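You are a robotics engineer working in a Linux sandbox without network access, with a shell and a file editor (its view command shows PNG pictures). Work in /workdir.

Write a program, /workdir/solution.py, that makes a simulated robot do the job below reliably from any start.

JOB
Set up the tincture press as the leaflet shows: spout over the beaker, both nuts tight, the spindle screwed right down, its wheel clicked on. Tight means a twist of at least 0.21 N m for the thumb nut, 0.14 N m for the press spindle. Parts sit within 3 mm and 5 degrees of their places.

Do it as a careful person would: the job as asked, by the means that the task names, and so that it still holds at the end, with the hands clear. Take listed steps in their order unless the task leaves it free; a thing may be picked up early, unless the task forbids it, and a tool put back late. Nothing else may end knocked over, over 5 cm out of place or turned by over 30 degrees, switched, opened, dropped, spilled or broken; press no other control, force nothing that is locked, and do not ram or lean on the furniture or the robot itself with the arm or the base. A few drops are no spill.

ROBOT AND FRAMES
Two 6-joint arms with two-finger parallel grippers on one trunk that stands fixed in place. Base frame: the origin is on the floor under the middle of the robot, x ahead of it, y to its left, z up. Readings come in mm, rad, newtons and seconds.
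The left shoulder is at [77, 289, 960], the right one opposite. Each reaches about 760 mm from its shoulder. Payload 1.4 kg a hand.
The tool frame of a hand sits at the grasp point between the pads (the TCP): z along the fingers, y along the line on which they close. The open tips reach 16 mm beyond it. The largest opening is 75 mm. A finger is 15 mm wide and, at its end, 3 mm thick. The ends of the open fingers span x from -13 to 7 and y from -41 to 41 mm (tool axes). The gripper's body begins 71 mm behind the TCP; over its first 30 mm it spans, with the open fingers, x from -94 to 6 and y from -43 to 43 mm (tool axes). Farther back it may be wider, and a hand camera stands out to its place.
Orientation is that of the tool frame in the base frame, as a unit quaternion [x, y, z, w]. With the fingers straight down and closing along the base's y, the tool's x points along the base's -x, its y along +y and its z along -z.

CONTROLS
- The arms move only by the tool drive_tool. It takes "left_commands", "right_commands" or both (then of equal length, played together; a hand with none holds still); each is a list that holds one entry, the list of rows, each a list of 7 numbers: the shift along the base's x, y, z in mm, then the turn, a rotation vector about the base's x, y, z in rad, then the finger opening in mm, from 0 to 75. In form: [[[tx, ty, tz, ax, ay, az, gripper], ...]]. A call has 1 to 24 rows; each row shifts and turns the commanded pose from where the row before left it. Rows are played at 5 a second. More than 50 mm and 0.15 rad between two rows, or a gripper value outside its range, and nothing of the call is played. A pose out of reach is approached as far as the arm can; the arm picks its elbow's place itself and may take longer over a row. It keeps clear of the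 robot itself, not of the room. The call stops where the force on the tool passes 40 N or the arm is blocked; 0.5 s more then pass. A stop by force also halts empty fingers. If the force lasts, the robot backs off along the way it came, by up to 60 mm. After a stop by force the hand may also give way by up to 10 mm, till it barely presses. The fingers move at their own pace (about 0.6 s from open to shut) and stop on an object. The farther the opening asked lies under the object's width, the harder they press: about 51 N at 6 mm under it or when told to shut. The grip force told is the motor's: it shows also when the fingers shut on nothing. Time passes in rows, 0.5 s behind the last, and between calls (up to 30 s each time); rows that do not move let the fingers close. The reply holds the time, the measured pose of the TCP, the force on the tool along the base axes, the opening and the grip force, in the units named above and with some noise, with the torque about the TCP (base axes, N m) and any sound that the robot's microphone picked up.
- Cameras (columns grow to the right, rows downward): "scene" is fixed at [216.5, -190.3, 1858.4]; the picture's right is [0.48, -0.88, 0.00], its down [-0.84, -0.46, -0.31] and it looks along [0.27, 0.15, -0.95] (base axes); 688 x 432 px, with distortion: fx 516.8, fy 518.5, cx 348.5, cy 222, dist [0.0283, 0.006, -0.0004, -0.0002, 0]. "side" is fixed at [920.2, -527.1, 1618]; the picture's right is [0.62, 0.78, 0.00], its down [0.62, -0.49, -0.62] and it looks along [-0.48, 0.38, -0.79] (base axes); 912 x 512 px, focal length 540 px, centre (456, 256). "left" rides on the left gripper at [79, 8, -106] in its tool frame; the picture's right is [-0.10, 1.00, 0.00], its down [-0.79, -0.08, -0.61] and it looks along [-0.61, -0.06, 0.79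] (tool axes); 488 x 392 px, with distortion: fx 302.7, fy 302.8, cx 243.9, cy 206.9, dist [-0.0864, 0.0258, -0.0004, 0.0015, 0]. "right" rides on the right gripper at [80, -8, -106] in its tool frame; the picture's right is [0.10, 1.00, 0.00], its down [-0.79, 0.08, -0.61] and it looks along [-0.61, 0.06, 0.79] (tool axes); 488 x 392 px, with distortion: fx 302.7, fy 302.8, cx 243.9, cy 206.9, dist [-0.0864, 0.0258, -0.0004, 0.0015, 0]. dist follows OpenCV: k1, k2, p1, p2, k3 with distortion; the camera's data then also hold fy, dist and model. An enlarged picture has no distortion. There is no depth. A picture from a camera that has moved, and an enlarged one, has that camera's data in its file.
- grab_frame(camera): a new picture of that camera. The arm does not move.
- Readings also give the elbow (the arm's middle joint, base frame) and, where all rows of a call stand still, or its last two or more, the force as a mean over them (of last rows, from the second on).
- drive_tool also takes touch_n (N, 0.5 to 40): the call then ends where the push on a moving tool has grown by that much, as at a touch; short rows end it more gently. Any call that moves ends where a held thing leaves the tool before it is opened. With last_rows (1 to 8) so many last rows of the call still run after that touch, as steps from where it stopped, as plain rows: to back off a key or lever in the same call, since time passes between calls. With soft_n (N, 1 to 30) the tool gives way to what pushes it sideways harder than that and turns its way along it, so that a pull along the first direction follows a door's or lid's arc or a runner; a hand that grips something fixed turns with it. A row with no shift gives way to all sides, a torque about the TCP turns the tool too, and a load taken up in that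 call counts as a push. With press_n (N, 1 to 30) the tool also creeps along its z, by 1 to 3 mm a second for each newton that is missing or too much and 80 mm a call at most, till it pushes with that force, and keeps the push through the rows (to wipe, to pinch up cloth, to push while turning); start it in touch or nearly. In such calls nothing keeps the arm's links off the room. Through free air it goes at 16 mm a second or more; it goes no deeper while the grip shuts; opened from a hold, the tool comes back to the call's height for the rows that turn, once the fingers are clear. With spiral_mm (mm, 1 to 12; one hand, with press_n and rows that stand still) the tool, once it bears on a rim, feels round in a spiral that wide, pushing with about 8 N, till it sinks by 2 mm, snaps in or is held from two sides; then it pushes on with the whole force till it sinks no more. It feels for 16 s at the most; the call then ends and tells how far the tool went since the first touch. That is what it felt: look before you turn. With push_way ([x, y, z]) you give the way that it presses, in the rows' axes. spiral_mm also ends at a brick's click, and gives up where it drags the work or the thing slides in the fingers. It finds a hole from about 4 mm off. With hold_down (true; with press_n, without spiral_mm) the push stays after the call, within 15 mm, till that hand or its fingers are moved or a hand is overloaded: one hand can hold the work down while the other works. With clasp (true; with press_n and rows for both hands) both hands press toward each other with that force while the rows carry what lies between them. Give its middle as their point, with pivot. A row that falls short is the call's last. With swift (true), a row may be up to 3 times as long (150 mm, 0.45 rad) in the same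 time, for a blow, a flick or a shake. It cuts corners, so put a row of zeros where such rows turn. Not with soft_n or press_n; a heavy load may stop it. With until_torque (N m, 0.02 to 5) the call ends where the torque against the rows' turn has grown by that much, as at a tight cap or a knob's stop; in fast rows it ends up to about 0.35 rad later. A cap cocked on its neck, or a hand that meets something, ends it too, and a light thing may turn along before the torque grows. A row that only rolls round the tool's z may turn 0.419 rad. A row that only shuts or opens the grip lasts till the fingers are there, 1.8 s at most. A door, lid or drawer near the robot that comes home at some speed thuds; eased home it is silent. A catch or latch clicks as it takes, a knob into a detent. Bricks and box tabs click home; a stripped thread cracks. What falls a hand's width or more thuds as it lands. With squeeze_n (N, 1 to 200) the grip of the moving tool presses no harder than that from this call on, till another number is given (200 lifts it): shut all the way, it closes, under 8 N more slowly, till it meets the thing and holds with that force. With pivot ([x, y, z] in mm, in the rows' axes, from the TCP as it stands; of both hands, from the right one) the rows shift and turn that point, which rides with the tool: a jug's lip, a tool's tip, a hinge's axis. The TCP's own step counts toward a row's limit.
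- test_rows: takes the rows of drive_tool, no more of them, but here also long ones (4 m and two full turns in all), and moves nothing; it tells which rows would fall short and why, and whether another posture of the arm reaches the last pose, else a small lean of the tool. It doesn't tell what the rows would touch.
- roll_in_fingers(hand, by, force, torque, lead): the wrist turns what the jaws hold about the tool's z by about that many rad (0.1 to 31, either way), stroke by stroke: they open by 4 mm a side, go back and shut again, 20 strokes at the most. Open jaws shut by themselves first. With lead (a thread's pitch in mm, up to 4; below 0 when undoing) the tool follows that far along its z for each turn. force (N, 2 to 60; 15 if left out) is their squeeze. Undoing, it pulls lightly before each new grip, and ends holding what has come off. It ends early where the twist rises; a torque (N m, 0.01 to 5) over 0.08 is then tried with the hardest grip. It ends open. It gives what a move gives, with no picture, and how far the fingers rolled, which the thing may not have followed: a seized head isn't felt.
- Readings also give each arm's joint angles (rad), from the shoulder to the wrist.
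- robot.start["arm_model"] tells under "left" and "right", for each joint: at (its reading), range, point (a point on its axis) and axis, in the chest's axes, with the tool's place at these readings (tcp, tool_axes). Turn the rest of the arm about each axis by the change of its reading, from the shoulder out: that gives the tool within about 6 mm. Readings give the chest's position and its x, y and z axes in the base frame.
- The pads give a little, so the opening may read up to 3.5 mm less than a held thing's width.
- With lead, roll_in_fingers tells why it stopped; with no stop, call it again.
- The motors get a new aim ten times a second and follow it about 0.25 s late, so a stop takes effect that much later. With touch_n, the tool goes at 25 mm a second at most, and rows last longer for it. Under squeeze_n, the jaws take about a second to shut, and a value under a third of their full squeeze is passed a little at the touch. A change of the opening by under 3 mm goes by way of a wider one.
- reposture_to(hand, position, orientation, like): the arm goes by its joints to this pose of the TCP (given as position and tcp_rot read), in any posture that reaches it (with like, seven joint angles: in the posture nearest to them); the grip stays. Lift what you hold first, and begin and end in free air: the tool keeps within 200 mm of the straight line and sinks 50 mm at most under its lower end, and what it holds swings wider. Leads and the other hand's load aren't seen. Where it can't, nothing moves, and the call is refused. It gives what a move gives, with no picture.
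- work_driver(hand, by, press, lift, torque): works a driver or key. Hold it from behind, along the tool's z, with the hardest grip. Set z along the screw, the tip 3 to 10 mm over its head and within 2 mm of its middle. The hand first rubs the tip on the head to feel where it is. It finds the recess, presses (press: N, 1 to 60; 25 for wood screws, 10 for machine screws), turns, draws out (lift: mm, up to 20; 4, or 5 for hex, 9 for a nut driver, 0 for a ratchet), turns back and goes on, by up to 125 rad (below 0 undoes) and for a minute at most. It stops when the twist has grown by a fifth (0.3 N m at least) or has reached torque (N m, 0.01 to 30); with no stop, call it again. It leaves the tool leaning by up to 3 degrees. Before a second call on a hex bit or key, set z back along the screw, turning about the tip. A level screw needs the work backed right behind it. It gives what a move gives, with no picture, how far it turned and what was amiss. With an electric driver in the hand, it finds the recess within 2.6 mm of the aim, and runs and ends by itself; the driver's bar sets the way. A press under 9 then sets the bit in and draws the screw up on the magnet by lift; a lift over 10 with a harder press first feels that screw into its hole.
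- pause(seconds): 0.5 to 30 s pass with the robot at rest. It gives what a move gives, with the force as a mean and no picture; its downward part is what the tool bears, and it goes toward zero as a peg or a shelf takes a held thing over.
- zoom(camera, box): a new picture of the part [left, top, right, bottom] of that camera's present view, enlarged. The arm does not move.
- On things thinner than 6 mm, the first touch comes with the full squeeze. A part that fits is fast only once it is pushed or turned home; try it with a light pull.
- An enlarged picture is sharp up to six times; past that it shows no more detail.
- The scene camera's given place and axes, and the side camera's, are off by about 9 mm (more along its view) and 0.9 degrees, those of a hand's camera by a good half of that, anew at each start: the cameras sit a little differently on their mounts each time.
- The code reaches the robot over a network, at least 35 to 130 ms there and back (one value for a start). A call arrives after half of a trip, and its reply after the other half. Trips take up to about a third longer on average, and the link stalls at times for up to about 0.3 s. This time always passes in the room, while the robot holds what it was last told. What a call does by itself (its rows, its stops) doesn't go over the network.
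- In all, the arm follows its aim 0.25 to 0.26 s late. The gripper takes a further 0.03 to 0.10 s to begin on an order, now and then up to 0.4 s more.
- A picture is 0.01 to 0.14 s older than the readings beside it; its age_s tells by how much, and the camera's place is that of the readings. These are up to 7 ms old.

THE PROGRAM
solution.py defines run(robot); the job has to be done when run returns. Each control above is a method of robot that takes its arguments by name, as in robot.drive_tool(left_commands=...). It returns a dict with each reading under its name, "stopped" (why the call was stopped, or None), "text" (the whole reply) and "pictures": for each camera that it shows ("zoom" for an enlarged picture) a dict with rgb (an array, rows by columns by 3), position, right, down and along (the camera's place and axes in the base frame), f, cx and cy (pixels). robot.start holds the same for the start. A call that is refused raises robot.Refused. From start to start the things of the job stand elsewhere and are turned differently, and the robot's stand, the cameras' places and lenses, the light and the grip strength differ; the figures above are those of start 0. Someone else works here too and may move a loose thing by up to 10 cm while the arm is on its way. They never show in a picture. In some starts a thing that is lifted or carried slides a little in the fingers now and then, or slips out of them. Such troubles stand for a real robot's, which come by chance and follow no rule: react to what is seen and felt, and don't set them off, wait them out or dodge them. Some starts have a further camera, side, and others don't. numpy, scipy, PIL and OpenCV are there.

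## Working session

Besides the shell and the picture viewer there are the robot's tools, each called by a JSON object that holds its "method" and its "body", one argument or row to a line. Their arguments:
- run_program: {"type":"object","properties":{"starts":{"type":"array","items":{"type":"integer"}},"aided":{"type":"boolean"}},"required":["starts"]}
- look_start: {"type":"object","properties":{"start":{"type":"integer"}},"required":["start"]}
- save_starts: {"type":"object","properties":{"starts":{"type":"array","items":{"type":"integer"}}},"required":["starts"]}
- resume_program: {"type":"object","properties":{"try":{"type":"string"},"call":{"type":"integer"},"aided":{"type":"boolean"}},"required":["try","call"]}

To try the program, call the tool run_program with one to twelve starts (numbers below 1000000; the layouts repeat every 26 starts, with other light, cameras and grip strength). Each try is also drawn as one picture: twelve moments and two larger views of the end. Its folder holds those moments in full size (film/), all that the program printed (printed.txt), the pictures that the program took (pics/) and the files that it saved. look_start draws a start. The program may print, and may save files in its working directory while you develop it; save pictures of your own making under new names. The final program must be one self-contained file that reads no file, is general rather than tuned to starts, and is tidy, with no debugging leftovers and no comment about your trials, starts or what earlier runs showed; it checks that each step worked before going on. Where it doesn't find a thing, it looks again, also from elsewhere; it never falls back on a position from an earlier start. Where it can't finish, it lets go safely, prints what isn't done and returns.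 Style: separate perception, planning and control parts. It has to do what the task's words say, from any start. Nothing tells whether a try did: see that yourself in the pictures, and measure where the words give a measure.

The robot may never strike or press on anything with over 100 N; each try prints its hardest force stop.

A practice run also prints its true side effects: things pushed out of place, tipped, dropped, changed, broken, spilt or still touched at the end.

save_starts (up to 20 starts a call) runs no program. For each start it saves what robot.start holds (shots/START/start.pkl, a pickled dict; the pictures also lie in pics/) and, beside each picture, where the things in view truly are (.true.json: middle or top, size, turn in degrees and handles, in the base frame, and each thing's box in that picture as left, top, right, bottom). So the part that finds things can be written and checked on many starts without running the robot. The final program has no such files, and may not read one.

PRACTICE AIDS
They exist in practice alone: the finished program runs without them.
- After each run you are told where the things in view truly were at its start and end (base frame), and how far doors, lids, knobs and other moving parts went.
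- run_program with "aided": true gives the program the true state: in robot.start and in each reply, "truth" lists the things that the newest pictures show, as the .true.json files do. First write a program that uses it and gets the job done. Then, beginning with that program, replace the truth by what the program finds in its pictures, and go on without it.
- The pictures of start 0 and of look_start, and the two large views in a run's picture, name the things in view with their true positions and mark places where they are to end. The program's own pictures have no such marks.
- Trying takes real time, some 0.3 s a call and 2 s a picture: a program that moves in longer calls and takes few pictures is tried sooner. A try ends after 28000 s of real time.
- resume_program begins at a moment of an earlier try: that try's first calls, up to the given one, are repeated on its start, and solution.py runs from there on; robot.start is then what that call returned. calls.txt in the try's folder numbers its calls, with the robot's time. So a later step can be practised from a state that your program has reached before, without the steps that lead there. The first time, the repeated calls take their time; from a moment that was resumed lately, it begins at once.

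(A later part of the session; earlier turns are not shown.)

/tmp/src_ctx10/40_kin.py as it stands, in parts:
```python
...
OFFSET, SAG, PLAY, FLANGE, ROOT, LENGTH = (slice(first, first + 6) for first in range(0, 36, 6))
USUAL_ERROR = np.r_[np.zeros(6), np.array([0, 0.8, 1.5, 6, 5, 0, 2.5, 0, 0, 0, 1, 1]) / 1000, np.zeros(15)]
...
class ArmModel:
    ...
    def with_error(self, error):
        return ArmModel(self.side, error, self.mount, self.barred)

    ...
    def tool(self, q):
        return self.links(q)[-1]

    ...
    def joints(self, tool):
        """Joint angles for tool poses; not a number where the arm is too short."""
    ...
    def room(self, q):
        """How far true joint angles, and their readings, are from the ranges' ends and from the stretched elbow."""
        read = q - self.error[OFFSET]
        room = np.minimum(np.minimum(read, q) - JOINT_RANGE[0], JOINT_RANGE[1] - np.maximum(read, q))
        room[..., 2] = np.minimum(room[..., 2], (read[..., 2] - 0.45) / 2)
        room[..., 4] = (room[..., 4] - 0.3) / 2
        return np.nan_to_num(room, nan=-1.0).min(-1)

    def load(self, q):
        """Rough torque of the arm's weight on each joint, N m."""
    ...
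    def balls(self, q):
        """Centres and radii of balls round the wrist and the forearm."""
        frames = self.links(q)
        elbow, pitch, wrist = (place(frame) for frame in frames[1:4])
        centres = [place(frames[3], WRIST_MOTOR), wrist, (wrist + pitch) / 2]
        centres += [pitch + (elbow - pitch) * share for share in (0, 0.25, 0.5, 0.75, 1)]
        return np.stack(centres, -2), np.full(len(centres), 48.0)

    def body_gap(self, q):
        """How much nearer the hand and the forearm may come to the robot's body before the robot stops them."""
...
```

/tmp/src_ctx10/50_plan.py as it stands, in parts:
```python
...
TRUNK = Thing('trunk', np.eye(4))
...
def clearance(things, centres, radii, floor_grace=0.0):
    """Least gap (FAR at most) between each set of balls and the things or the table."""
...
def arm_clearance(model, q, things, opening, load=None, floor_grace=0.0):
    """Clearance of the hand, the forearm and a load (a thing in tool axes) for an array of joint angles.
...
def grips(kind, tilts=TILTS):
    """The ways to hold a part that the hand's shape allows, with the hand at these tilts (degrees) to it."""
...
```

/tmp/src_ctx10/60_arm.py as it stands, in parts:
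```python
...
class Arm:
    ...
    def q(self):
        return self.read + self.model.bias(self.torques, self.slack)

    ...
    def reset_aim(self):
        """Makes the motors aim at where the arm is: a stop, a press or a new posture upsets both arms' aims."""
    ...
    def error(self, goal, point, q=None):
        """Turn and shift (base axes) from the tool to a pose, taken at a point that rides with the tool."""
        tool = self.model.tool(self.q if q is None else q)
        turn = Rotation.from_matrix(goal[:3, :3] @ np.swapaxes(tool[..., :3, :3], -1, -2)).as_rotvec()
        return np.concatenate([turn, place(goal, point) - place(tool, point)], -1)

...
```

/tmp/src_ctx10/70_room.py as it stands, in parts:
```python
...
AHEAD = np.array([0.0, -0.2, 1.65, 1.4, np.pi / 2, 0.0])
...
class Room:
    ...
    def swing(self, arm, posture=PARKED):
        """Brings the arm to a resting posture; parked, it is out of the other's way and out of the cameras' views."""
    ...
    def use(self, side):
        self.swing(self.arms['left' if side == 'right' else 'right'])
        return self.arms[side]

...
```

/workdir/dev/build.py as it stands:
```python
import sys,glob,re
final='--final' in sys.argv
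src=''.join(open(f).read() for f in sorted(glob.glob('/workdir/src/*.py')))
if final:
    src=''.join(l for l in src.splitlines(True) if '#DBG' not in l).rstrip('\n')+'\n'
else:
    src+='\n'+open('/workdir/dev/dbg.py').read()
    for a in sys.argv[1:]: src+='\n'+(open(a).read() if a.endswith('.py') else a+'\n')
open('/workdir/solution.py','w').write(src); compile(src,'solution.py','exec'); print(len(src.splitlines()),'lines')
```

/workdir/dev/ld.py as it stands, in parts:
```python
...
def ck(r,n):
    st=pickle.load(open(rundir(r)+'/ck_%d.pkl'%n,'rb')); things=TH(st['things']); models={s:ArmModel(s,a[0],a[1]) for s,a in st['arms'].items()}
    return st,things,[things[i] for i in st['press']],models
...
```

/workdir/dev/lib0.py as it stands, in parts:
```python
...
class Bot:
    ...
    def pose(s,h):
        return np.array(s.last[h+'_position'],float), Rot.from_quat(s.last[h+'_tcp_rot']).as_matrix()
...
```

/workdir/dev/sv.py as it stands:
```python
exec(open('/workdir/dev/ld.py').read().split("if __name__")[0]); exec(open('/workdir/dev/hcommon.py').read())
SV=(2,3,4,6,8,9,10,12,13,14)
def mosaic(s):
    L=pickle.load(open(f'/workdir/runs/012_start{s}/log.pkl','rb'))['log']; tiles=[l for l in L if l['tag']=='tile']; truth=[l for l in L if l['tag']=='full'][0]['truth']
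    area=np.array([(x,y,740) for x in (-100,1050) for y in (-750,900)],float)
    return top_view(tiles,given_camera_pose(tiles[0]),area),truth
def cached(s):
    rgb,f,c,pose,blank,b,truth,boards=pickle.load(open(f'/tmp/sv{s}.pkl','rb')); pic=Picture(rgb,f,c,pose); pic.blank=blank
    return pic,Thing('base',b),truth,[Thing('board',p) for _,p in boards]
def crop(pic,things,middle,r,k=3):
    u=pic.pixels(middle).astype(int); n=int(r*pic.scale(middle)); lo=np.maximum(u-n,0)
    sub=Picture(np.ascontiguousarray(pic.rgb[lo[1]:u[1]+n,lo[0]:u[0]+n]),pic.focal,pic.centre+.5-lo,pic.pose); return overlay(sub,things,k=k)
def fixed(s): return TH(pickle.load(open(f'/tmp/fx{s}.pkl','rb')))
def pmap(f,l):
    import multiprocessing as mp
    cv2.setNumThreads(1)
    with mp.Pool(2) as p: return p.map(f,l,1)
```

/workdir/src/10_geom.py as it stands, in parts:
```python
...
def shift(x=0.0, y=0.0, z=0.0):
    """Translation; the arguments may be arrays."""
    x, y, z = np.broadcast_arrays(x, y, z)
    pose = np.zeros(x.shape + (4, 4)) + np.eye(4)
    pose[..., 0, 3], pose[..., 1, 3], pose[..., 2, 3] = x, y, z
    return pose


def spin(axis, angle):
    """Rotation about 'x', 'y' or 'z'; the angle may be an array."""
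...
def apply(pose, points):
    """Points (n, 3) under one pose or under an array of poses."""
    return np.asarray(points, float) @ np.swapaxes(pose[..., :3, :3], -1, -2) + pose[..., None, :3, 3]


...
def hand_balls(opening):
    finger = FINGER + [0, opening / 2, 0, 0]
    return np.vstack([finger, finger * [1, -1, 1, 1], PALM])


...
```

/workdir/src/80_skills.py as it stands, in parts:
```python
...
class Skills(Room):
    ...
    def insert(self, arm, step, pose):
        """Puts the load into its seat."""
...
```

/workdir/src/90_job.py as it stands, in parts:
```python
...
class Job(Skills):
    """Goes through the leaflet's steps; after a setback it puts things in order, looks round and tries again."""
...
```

```bash
cd /workdir; for s in 16 17 18 19 20; do echo == $s; grep "SETBACK\|TROUBLE\|STOP\|HEMMED" runs/034_start$s/log.txt | grep -v "torque\|heard" | cut -c1-170; done; sed -n '/DONE basket/,$p' runs/034_start18/log.txt | grep -v "check \|settle" | head -30 | cut -c1-150; cat dev/dry.py
```

```text
== 16
[723 t1423 r3271] STOP drive_tool stopped in row 12 (right hand): it sank and bears again, or is held from two sides; the commanded pose is now the measured one
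== 17
[109 t202 r609] STOP drive_tool stopped in row 14 (left hand): the held thing left the tool; the commanded pose is now the measured one
[110 t203 r610] SETBACK the strainer has slipped out of the fingers
[320 t532 r1343] STOP drive_tool stopped in row 12 (right hand): it sank and bears again, or is held from two sides; the commanded pose is now the measured one
[386 t686 r1834] SETBACK the sleeve does not go in
[679 t1247 r3182] STOP drive_tool stopped in row 14 (left hand): the held thing left the tool; the commanded pose is now the measured one
[679 t1247 r3182] TROUBLE stopped in row 14 (left hand): the held thing left the tool; the commanded pose is now the measured one
[833 t1506 r3686] STOP drive_tool stopped in row 9 (right hand): it sank and bears again, or is held from two sides; the commanded pose is now the measured one
== 18
[134 t328 r815] SETBACK the beaker is not where it was
[149 t358 r876] SETBACK the beaker is not where it was
[347 t689 r1611] SETBACK the pouch is out of reach
[370 t753 r1770] SETBACK the pouch is out of reach
[492 t979 r2199] SETBACK the pouch is not in sight
[512 t989 r2274] SETBACK the pouch is out of reach
[530 t989 r2346] SETBACK the pouch is out of reach
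[650 t1259 r2787] SETBACK the pouch is not in sight
[670 t1269 r2862] SETBACK the pouch is out of reach
[688 t1269 r2935] SETBACK the pouch is out of reach
== 19
[980 t1858 r3950] STOP drive_tool stopped in row 9 (right hand): it sank and bears again, or is held from two sides; the commanded pose is now the measured one
== 20
[197 t356 r885] SETBACK the pan does not sit right
[213 t386 r934] SETBACK the pan does not sit right
[545 t964 r2247] STOP drive_tool stopped in row 23 (right hand): the held thing left the tool; the commanded pose is now the measured one
[545 t964 r2247] TROUBLE stopped in row 23 (right hand): the held thing left the tool; the commanded pose is now the measured one
[331 t665 r1561] DONE basket in the pan  want [407.8 123.  848.1]
[331 t665 r1561] CHECKPOINT basket 331 cpu 376
[331 t665 r1566] transfer ram to [331.7 458.4 748. ] lean 0.00
[331 t665 r1566] take ram left cost 1.38 tilt -0.00 open 39.60 back [ 0.  0. 45.]
[333 t673 r1577] inspect ram 0.71 shift [2.1 2.1 1.4] at [244.3 452.3 766.3] lean 0.89  #91
[335 t676 r1582] between 0.68 [ -3.2 -14.9   0.9  -0.4   0.2   0.5]
[338 t680 r1588] width 21.20 21.60
[340 t681 r1592] load 0.62 [-8.8 -4.3 -0.1 -1.   0.1 -0.9] w 21.20 #92
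[343 t684 r1600] load 0.69 [ 3.   0.1  0.  -0.   0.   0.1] w 21.20 #93
[344 t686 r1603] down [329.5 457.8 766.7] [-5.1  7.9 -0.8 -2.1 -1.3  1.7]
[347 t689 r1611] CHECKPOINT setback 347 cpu 385
[347 t689 r1611] SETBACK the pouch is out of reach
[360 t695 r1682] missing ['pouch', 'nut'] #95
[366 t695 r1727] found pouch 0.59 [194.9 335.8 762.2] 0.04 True
[366 t695 r1737] found nut 0.24 [ 197.5 -227.2  748. ] 0.56 True
[367 t744 r1753] reset aim True [ 0.5 -0.2  0.2  0.4 -0.4  0.1]
[370 t753 r1769] closer 0.35 [ 197.4 -226.4  751.8] 35.27  #96
[370 t753 r1769] missing [] #97
[370 t753 r1770] CHECKPOINT setback 370 cpu 448
[370 t753 r1770] SETBACK the pouch is out of reach
[384 t768 r1821] missing ['pouch'] #99
[390 t768 r1846] found pouch 0.59 [194.9 335.8 762.2] 0.04 False
[390 t768 r1852] found pouch 0.59 [194.9 335.8 762.2] 0.04 False
[390 t768 r1852] found pouch 0.41 [196.2 334.2 764.2] 89.15 False
[390 t768 r1852] missing ['pouch'] #100
[391 t793 r1860] reset aim True [-0.7 -1.3 -0.5  0.7  0.6 -2.1]
[393 t798 r1865] reset aim True [ 0.4 -0.1  0.1  0.2 -0.3  0.1]
[406 t803 r1896] missing ['pouch'] #101
[412 t803 r1924] found pouch 0.63 [194.9 335.8 762.2] 0.04 False
[412 t803 r1931] found pouch 0.63 [194.9 335.8 762.2] 0.04 False
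exec(open('/workdir/dev/sv.py').read())
def layout(s):
    T=layout_truth(s) if s!=10 else layout_truth(s)+[dict(name='basket parts board',centre=[0,0,0],yaw=0,tilt=0)]; th=from_truth(T); tl=[t for t in T if KIND.get(t['name'])]
    parts=[x for x in th if x.kind in RESTS]
    if s==10: th=[x for x in th if x.kind!='board']; tl=[t for t in tl if KIND[t['name']]!='board']; th+=fixed(10); tl+=[dict(tilt=0)]*len(fixed(10))
    for x,t in zip(th,tl):
        if x.kind=='leaflet': x.pose=x.pose@spin('z',np.pi*(x.pose[:3,1]@place(x.pose)<0))
        if x.kind=='board': x.pose=x.pose@spin('z',np.pi*(x.pose[:3,1]@place(x.pose)<0))
    for x,t in zip(th,tl):
        if x.kind in RESTS and t['tilt']>60: x.pose=shift(*t['centre'][:2],t['foot_top_z'][0])@resting_poses(x.kind,np.pi/2,spin('z',np.radians([LY])))[0]; x.pose=rest(x,[y for y in th if y.kind=='board'],False)
        elif x.kind in RESTS and t['tilt']>3: x.pose=rest(x,[y for y in th if y.kind=='board'])
    return th,parts
LY=40
def one(s):
    t0=time.time(); th,parts=layout(s); base=[x for x in th if x.kind=='base'][0]; txt=f'{s}: n={len(parts)} '
    models={k:ArmModel(k,USUAL_ERROR) for k in ('left','right')}
    obst=lambda *o:[x for x in th if x not in o]+[TRUNK]
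    def put(part,way): part.pose=way.end; part.pose=rest(part,th)
    txt+='awk %.1f '%awkwardness(models,base.pose)
    for _ in range(3):
      if awkwardness(models,base.pose)>1.0:
        pull=plan_pull(models,base,obst(),parts,[])
        if not pull: txt+='NOPULL '; break
        txt+='pull %s %s tilt%d blk %s '%(pull.side,pull.way[:2].round(),np.degrees(np.pi-lean(pull.tool)),[b.kind for b in pull.blockers])
        for b in pull.blockers:
            fin=cheapest_first((g.cost+tilt_cost(g.tools[0]),k,g) for k in models for g in grips(b.kind))
            ghosts=lambda spots:np.min([norm(np.maximum(abs(apply(inverse(p),spots)[:,:2])-[88,69],0),axis=1) for p in pull.poses],0)>b.shape.spread+45
            way=plan_regrasp(models,b,fin,obst(b),ghosts)
            if way: put(b,way)
            else: txt+='NOCLEAR '
        base.pose=pull.poses[8]; txt+='-> %.1f (%ds) '%(awkwardness(models,base.pose),time.time()-t0)
    for st in STEPS:
        c=[p for p in parts if p.kind==st.kind]
        if not c: txt+='|?'+st.kind; th.append(Thing(st.kind,base.pose@st.seat)); continue
        part=c[0]; parts.remove(part); seat=base.pose@st.seat; txt+='|'+st.kind[:4]
        for _ in range(5):
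            fin=finishing_grips(models,st,seat,obst(part))
            if not fin: txt+=' NOFIN'; break
            if not upright(part):
                way=plan_righting(models,part,obst(part)); txt+=' right'
                if not way: txt+=' NONE'; break
                txt+='%d'%np.degrees(lean(way.end)); put(part,way); continue
            d=cheapest_pick(models,part,fin,obst(part))
            if d:
                txt+=' %s%d c%d'%(d[1][0],np.degrees(np.arctan2(-d[2].grip.tools[0,0,2],-d[2].grip.tools[0,2,2])).round(),d[0])
                if st.torque: txt+=' s%d'%np.degrees(put_at(models[d[1]],st,seat,d[2].grip.tools[0],d[2].grip.width,obst(part))[2])
                break
            way=plan_regrasp(models,part,fin,obst(part)); txt+=' re'
            if not way: txt+=' NONE'; pickle.dump(([(x.kind,x.pose) for x in obst(part)],part.kind,part.pose,seat,STEPS.index(st)),open(f'/tmp/none{s}{part.kind}.pkl','wb')); break
            put(part,way)
        part.pose=seat
    print(txt,'%ds'%(time.time()-t0),flush=True)
if __name__=='__main__': pmap(one,range(16) if len(sys.argv)<2 else eval(sys.argv[1]))
```

View /workdir/runs/034_start18/film.png

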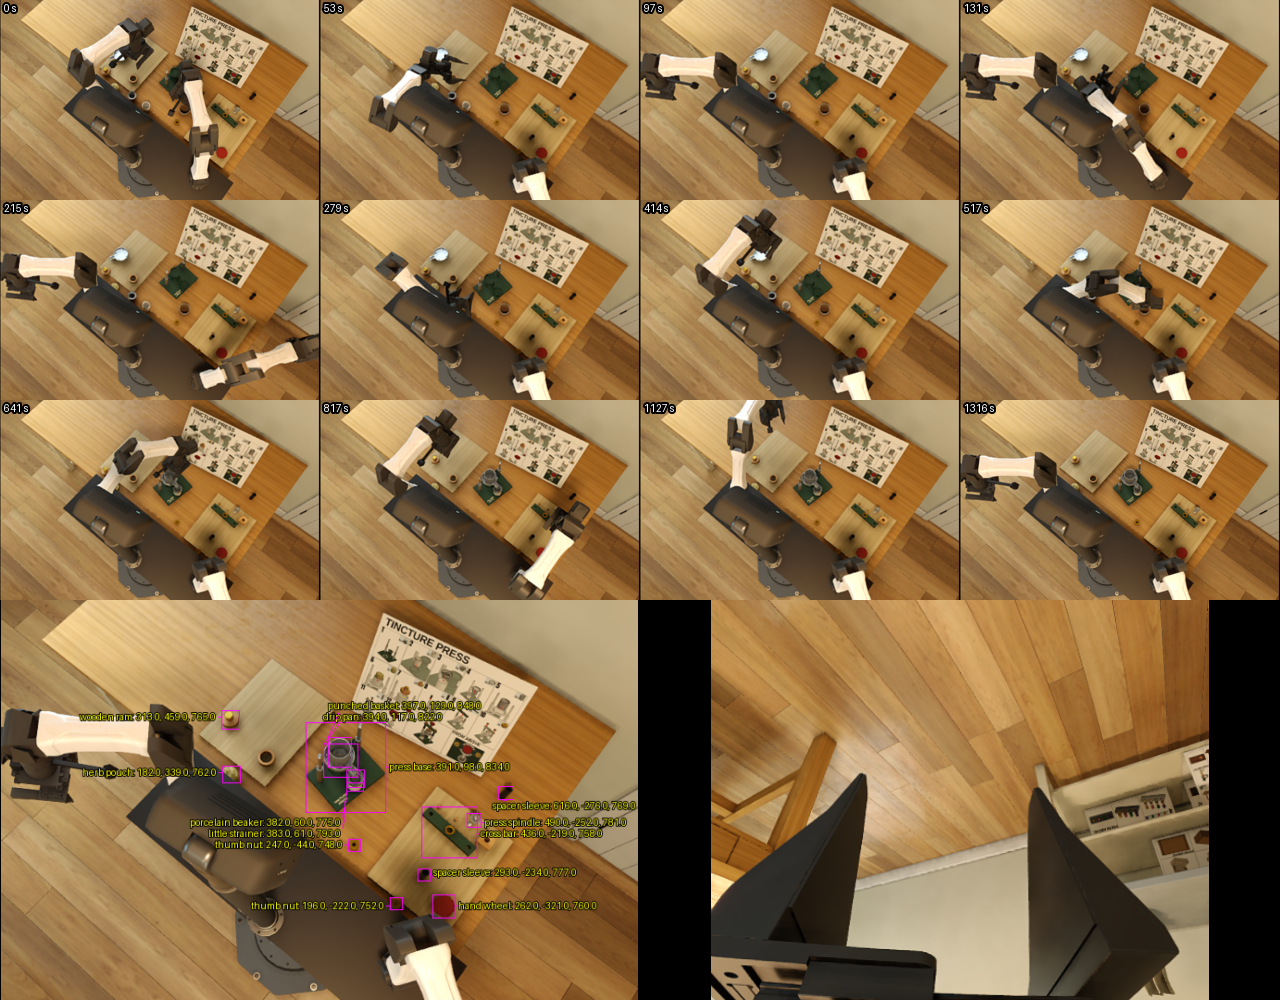

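```bash
cd /workdir; sed -n 125,150p src/40_kin.py; cat dev/h9.py | head -60; cat > /tmp/a.py <<'E'
import sys; sys.path.insert(0,'/workdir/dev')
from ld import *
st,things,press,models=ck('034_start18',331)
part=[t for t in things if t.kind=='pouch'][0]; print(part.middle,press[0].middle)
oth=[t for t in things if t is not part]
m=models['left']; print(m.error[:6],m.error[ROOT])
for tl in (0,12,24,34,45,55,65,-15,-30,-45,-58):
    for g in grips('pouch',(tl,)):
        tools=part.pose@g.tools; q=m.joints(tools); room=m.room(q); ok=room>0.05
        if not ok.any(): print(tl,'none',room.max()); continue
        bg=m.body_gap(q[ok]); 
        cen,rad=m.balls(q[ok]); hb=hand_balls(56)
        gt=clearance([TRUNK],apply(m.tool(q[ok]),hb[:,:3]),hb[:,3],100); ga=clearance([TRUNK],cen,rad,100); go=arm_clearance(m,q[ok],oth,56,floor_grace=4)
        print(tl,ok.sum(),' '.join('[%d r%.2f b%d h%d a%d o%d]'%(k*15,r,b,h,a,o) for k,r,b,h,a,o in zip(np.flatnonzero(ok),room[ok],bg,gt,ga,go) if min(h,a,4*b+20)>-25))
E
python3 /tmp/a.py
```

```text
        centres = np.stack([place(frames[3], WRIST_MOTOR), wrist, pitch, (elbow + pitch) / 2], -2)
        centres = np.concatenate([apply(frames[4], GUARDED[:, :3]), centres], -2)
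        radii, (low, high), y = np.r_[GUARDED[:, 3], [36] * 4], SHAPES['trunk'].boxes[0], -300 * self.sign
        beyond = np.maximum(centres - high, low - centres)
        gaps = np.min([norm(np.maximum(beyond, 0), axis=-1) + np.minimum(beyond.max(-1), 0) - 20,
                       rod_distance(centres, (-60, 0, 860), (-60, 0, 1800)) - 63,
                       rod_distance(centres, (60, y, 860), (60, y, 960)) - 75,
                       rod_distance(centres, (60, -y, 860), (60, -y, 1220)) - 85], 0) - radii
        return np.minimum(gaps.min(-1), (rod_distance(centres, shoulder, elbow) - 65 - radii)[..., :-1].min(-1))

    def hulls(self, q, opening):
        """Sets of points whose hulls cover the arm and its hand."""
        shoulder, elbow, pitch, wrist, tool = self.links(q)
        joints = [place(self.root, (0, 0, -100)), *map(place, (shoulder, elbow, pitch, wrist)),
                  place(wrist, WRIST_MOTOR)]
        balls = np.split(hand_balls(opening), [len(FINGER), 2 * len(FINGER)])
        return ([ball_corners(pair, (55, 55)) for pair in zip(joints, joints[1:])]
                + [ball_corners(apply(tool, group[:, :3]), group[:, 3] + 2) for group in balls])


SIGHT_DOUBT = np.array([0.004, 0.004, 0.004, 1.0, 1.0, 1.0])
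SIGHT_POINT = shift(0, 0, 70)


def sighting_errors(model, base, read, load, slack, base_in_camera):
    """How far the base, as a camera saw it, lies from its supposed pose, in units of the usual scatter."""
def run(robot):
    job=Job(robot); rng=np.random.default_rng(1); out=[]
    for arm in job.arms.values(): arm.model=arm.nominal.with_error(0*USUAL_ERROR); job.swing(arm)
    t0=time.time()
    for side,posture,count in (('left',AHEAD,900),('left',np.array([1.0,0.0,1.9,0.6,np.pi/2,0]),500),('left',PARKED,400),('right',AHEAD,400)):
        arm=job.use(side); job.swing(arm,posture); arm.reset_aim(); m=arm.nominal; k=0
        other=job.arms['left' if side=='right' else 'right'].read
        while k<count and time.time()-t0<1500:
            q=rng.uniform([-2.5,-1.2,1.0,-1.5,0.1,-2.0],[2.3,1.4,3.04,1.5,3.05,2.0])
            if abs(q[0]-posture[0])>2.6 or arm_clearance(m,q[None],[],75)[0]<0 or place(m.tool(q))[2]>1200: continue
            near=arm_clearance(m,q[None],[TRUNK],75,floor_grace=99)[0]
            if near>45 and q[2]<2.4 and rng.random()>0.12: continue
            k+=1; qs=np.linspace(arm.aim,q,25); tools=m.tool(qs); opening=float(rng.choice([75,30]))
            turns=Rotation.from_matrix(tools[1:,:3,:3]@np.swapaxes(tools[:-1,:3,:3],1,2)).as_rotvec()
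            rows=np.c_[np.diff(tools[:,:3,3],axis=0),turns,np.full(24,opening)]
            try: text=robot.test_rows(**{side+'_commands':[rows.tolist()]})['text']
            except robot.Refused as e: text='REFUSED '+str(e)
            out.append((side,qs,opening,other,text))
        pickle.dump(out,open('probe.pkl','wb'))
    print(len(out),round(time.time()-t0))
[194.92 335.87 762.14] [400.91  92.47 834.5 ]
[ 0.02  0.   -0.01 -0.07  0.02 -0.02] [ 0.   -0.    0.   -4.67  0.58  1.29]
0 17 
12 17 [0 r0.55 b-11 h26 a50 o-24]
24 17 [0 r0.59 b-11 h27 a50 o-24]
34 18 [0 r0.55 b-10 h26 a50 o-20]
45 19 [0 r0.38 b-7 h25 a50 o-10]
55 23 [0 r0.23 b-4 h25 a50 o-12]
65 24 [0 r0.07 b-1 h25 a50 o-43] [15 r0.06 b-10 h18 a50 o-43] [345 r0.11 b-9 h18 a50 o-43]
-15 15 
-30 6 
-45 2 
-58 1 
```

```bash
cd /workdir; ls runs/030_start0/; python3 - <<'E'
import pickle
P=pickle.load(open('/workdir/runs/030_start0/probe.pkl','rb'))
n=0
for s,qs,o,oth,t in P:
    if 'body' in t:
        print(t[:700]); n+=1
        if n>2: break
E
cat > dev/h11.py <<'E'
def run(robot):
    job=Job(robot); rng=np.random.default_rng(1); out=[]
    for arm in job.arms.values(): arm.model=arm.nominal.with_error(0*USUAL_ERROR); job.swing(arm)
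    t0=time.time(); arm=job.use('left'); job.swing(arm,AHEAD); arm.reset_aim(); m=arm.nominal
    while len(out)<900 and time.time()-t0<420:
        y=rng.choice([0,100,200,300,350,400,450]); z=rng.uniform(748,800); tilt=np.radians(rng.choice([0,12,24,34,45,-15,-30])); yaw=rng.choice([0,0,0,0.3,-0.3,0.6,-0.6,1.57,-1.57,3.14,1.1,-1.1])
        xs=np.linspace(300,150,16); goal=shift(xs,y,z)@spin('z',yaw)@spin('y',np.pi+tilt); q=m.joints(goal)
        good=m.room(q)>0.03
        if not good[:10].all(): continue
        n=16 if good.all() else good.argmin()
        qs=np.vstack([np.linspace(arm.aim,q[0],9)[:-1],q[:n]]); tools=m.tool(qs); opening=float(rng.choice([75,55,30]))
        turns=Rotation.from_matrix(tools[1:,:3,:3]@np.swapaxes(tools[:-1,:3,:3],1,2)).as_rotvec()
        rows=np.c_[np.diff(tools[:,:3,3],axis=0),turns,np.full(len(turns),opening)]
        try: text=robot.test_rows(left_commands=[rows.tolist()])['text']
        except robot.Refused as e: text='REFUSED '+str(e)
        out.append((y,z,tilt,yaw,qs,opening,text))
    pickle.dump(out,open('probe.pkl','wb'))
    print(len(out),round(time.time()-t0))
E
python3 dev/build.py dev/hcommon.py dev/h11.py
```

```text
calls.txt
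film
film.png
log.txt
pics
printed.txt
probe.pkl
solution.py
left hand would fall short: row 22, 23, 24 (row 22: the arm would meet the robot's body; short by 9.0 mm and 0.07 rad; no clear posture reaches the last pose from here; it does with the tool turned by [0.367, -0.279, -0.262] rad about the base axes)
left hand would fall short: row 20, 21, 22, 23, 24 (row 20: the arm would meet the robot's body; short by 11.0 mm and 0.14 rad; no clear posture reaches the last pose from here)
left hand would fall short: row 16, 17, 18, 19, 20, 21, 22, 23, 24 (row 16: the arm would meet the robot's body; short by 7.0 mm and 0.017 rad; no clear posture reaches the last pose from here)
2983 lines
```

{"method": "run_program", "body": {
  "starts": [18],
  "aided": true
}}

```text
start 18: the program ran to its end; ended at 133 s after 908 calls; force stops 0; side effects: none; picture: runs/035_start18/film.png
truly, at the start (base frame, mm): press base middle [443.0, 97.0, 834.0], turned -7.0 degrees; porcelain beaker middle [210.0, 139.0, 761.0], turned -58.0 degrees; little strainer middle [209.0, 240.0, 751.0], turned 178.0 degrees; drip pan middle [345.0, 455.0, 759.0], turned -116.0 degrees; punched basket middle [321.0, -34.0, 768.0], turned -166.0 degrees; herb pouch middle [182.0, 339.0, 762.0], turned -143.0 degrees; wooden ram middle [228.0, 451.0, 765.0], turned -4.0 degrees; spacer sleeve middle [616.0, -276.0, 769.0], turned -155.0 degrees; spacer sleeve middle [293.0, -234.0, 777.0], turned -155.0 degrees; cross bar middle [436.0, -219.0, 758.0], turned 85.0 degrees; thumb nut middle [247.0, -44.0, 748.0], turned 169.0 degrees; thumb nut middle [196.0, -222.0, 752.0], turned -136.0 degrees; press spindle middle [490.0, -252.0, 781.0], turned 27.0 degrees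; hand wheel middle [262.0, -321.0, 760.0], turned -25.0 degrees; basket parts board middle [383.0, 374.0, 752.0], turned -90.0 degrees; screw parts board middle [365.0, -245.0, 756.0], turned -90.0 degrees
truly, at the end (base frame, mm): press base middle [443.0, 97.0, 834.0], turned -7.0 degrees; porcelain beaker middle [210.0, 139.0, 761.0], turned -58.0 degrees; little strainer middle [209.0, 240.0, 751.0], turned 178.0 degrees; drip pan middle [345.0, 455.0, 759.0], turned -116.0 degrees; punched basket middle [321.0, -34.0, 768.0], turned -166.0 degrees; herb pouch middle [182.0, 339.0, 762.0], turned -143.0 degrees; wooden ram middle [228.0, 451.0, 765.0], turned -4.0 degrees; spacer sleeve middle [616.0, -276.0, 769.0], turned -155.0 degrees; spacer sleeve middle [293.0, -234.0, 777.0], turned -155.0 degrees; cross bar middle [436.0, -219.0, 758.0], turned 85.0 degrees; thumb nut middle [247.0, -44.0, 748.0], turned 169.0 degrees; thumb nut middle [196.0, -222.0, 752.0], turned -136.0 degrees; press spindle middle [490.0, -252.0, 781.0], turned 27.0 degrees; hand wheel middle [262.0, -321.0, 760.0], turned -25.0 degrees; basket parts board middle [383.0, 374.0, 752.0], turned -90.0 degrees
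900 402
```

```bash
cd /workdir; wc -l src/*.py; ls dev runs | head -100
```

```text
    29 src/00_head.py
   398 src/10_geom.py
   325 src/20_vision.py
   204 src/30_survey.py
   188 src/40_kin.py
   572 src/50_plan.py
   281 src/60_arm.py
   313 src/70_room.py
   387 src/80_skills.py
   208 src/90_job.py
  2905 total
dev:
build.py
cal0.py
col2.py
dbg.py
dry.py
ed.py
ev.py
fp.py
geo0.py
h1.py
h10.py
h11.py
h2.py
h3.py
h4.py
h5.py
h6.py
h7.py
h8.py
h9.py
hcommon.py
judge.py
kin0.py
lastrun.sh
ld.py
lg.sh
lib0.py
lint.py
mont.py
pan.py
pins.py
pl.py
pl2.py
plot.py
prof.py
sc.py
stitch0.py
sv.py
t1.py
t2.py
t26.py
trk.py
trk2.py
tsv.py
tv.py
tv2.py
tv3.py
vis0.py
wt.py

runs:
001_start0
004_start0
005_start1
006_start1
007_start0
008_start0
009_start0
010_start0
011_start15
012_start10
012_start12
012_start13
012_start14
012_start2
012_start3
012_start4
012_start6
012_start8
012_start9
013_start1
014_start1
014_start4
015_start1
015_start11
015_start8
016_start1
017_start1
018_start1
019_start1
020_start1
021_start1
022_start27
022_start53
023_start1
023_start53
023_start79
024_start1
024_start13
024_start52
025_start1
025_start13
025_start4
025_start52
025_start7
026_start10
026_start2
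026_start3
026_start4
```

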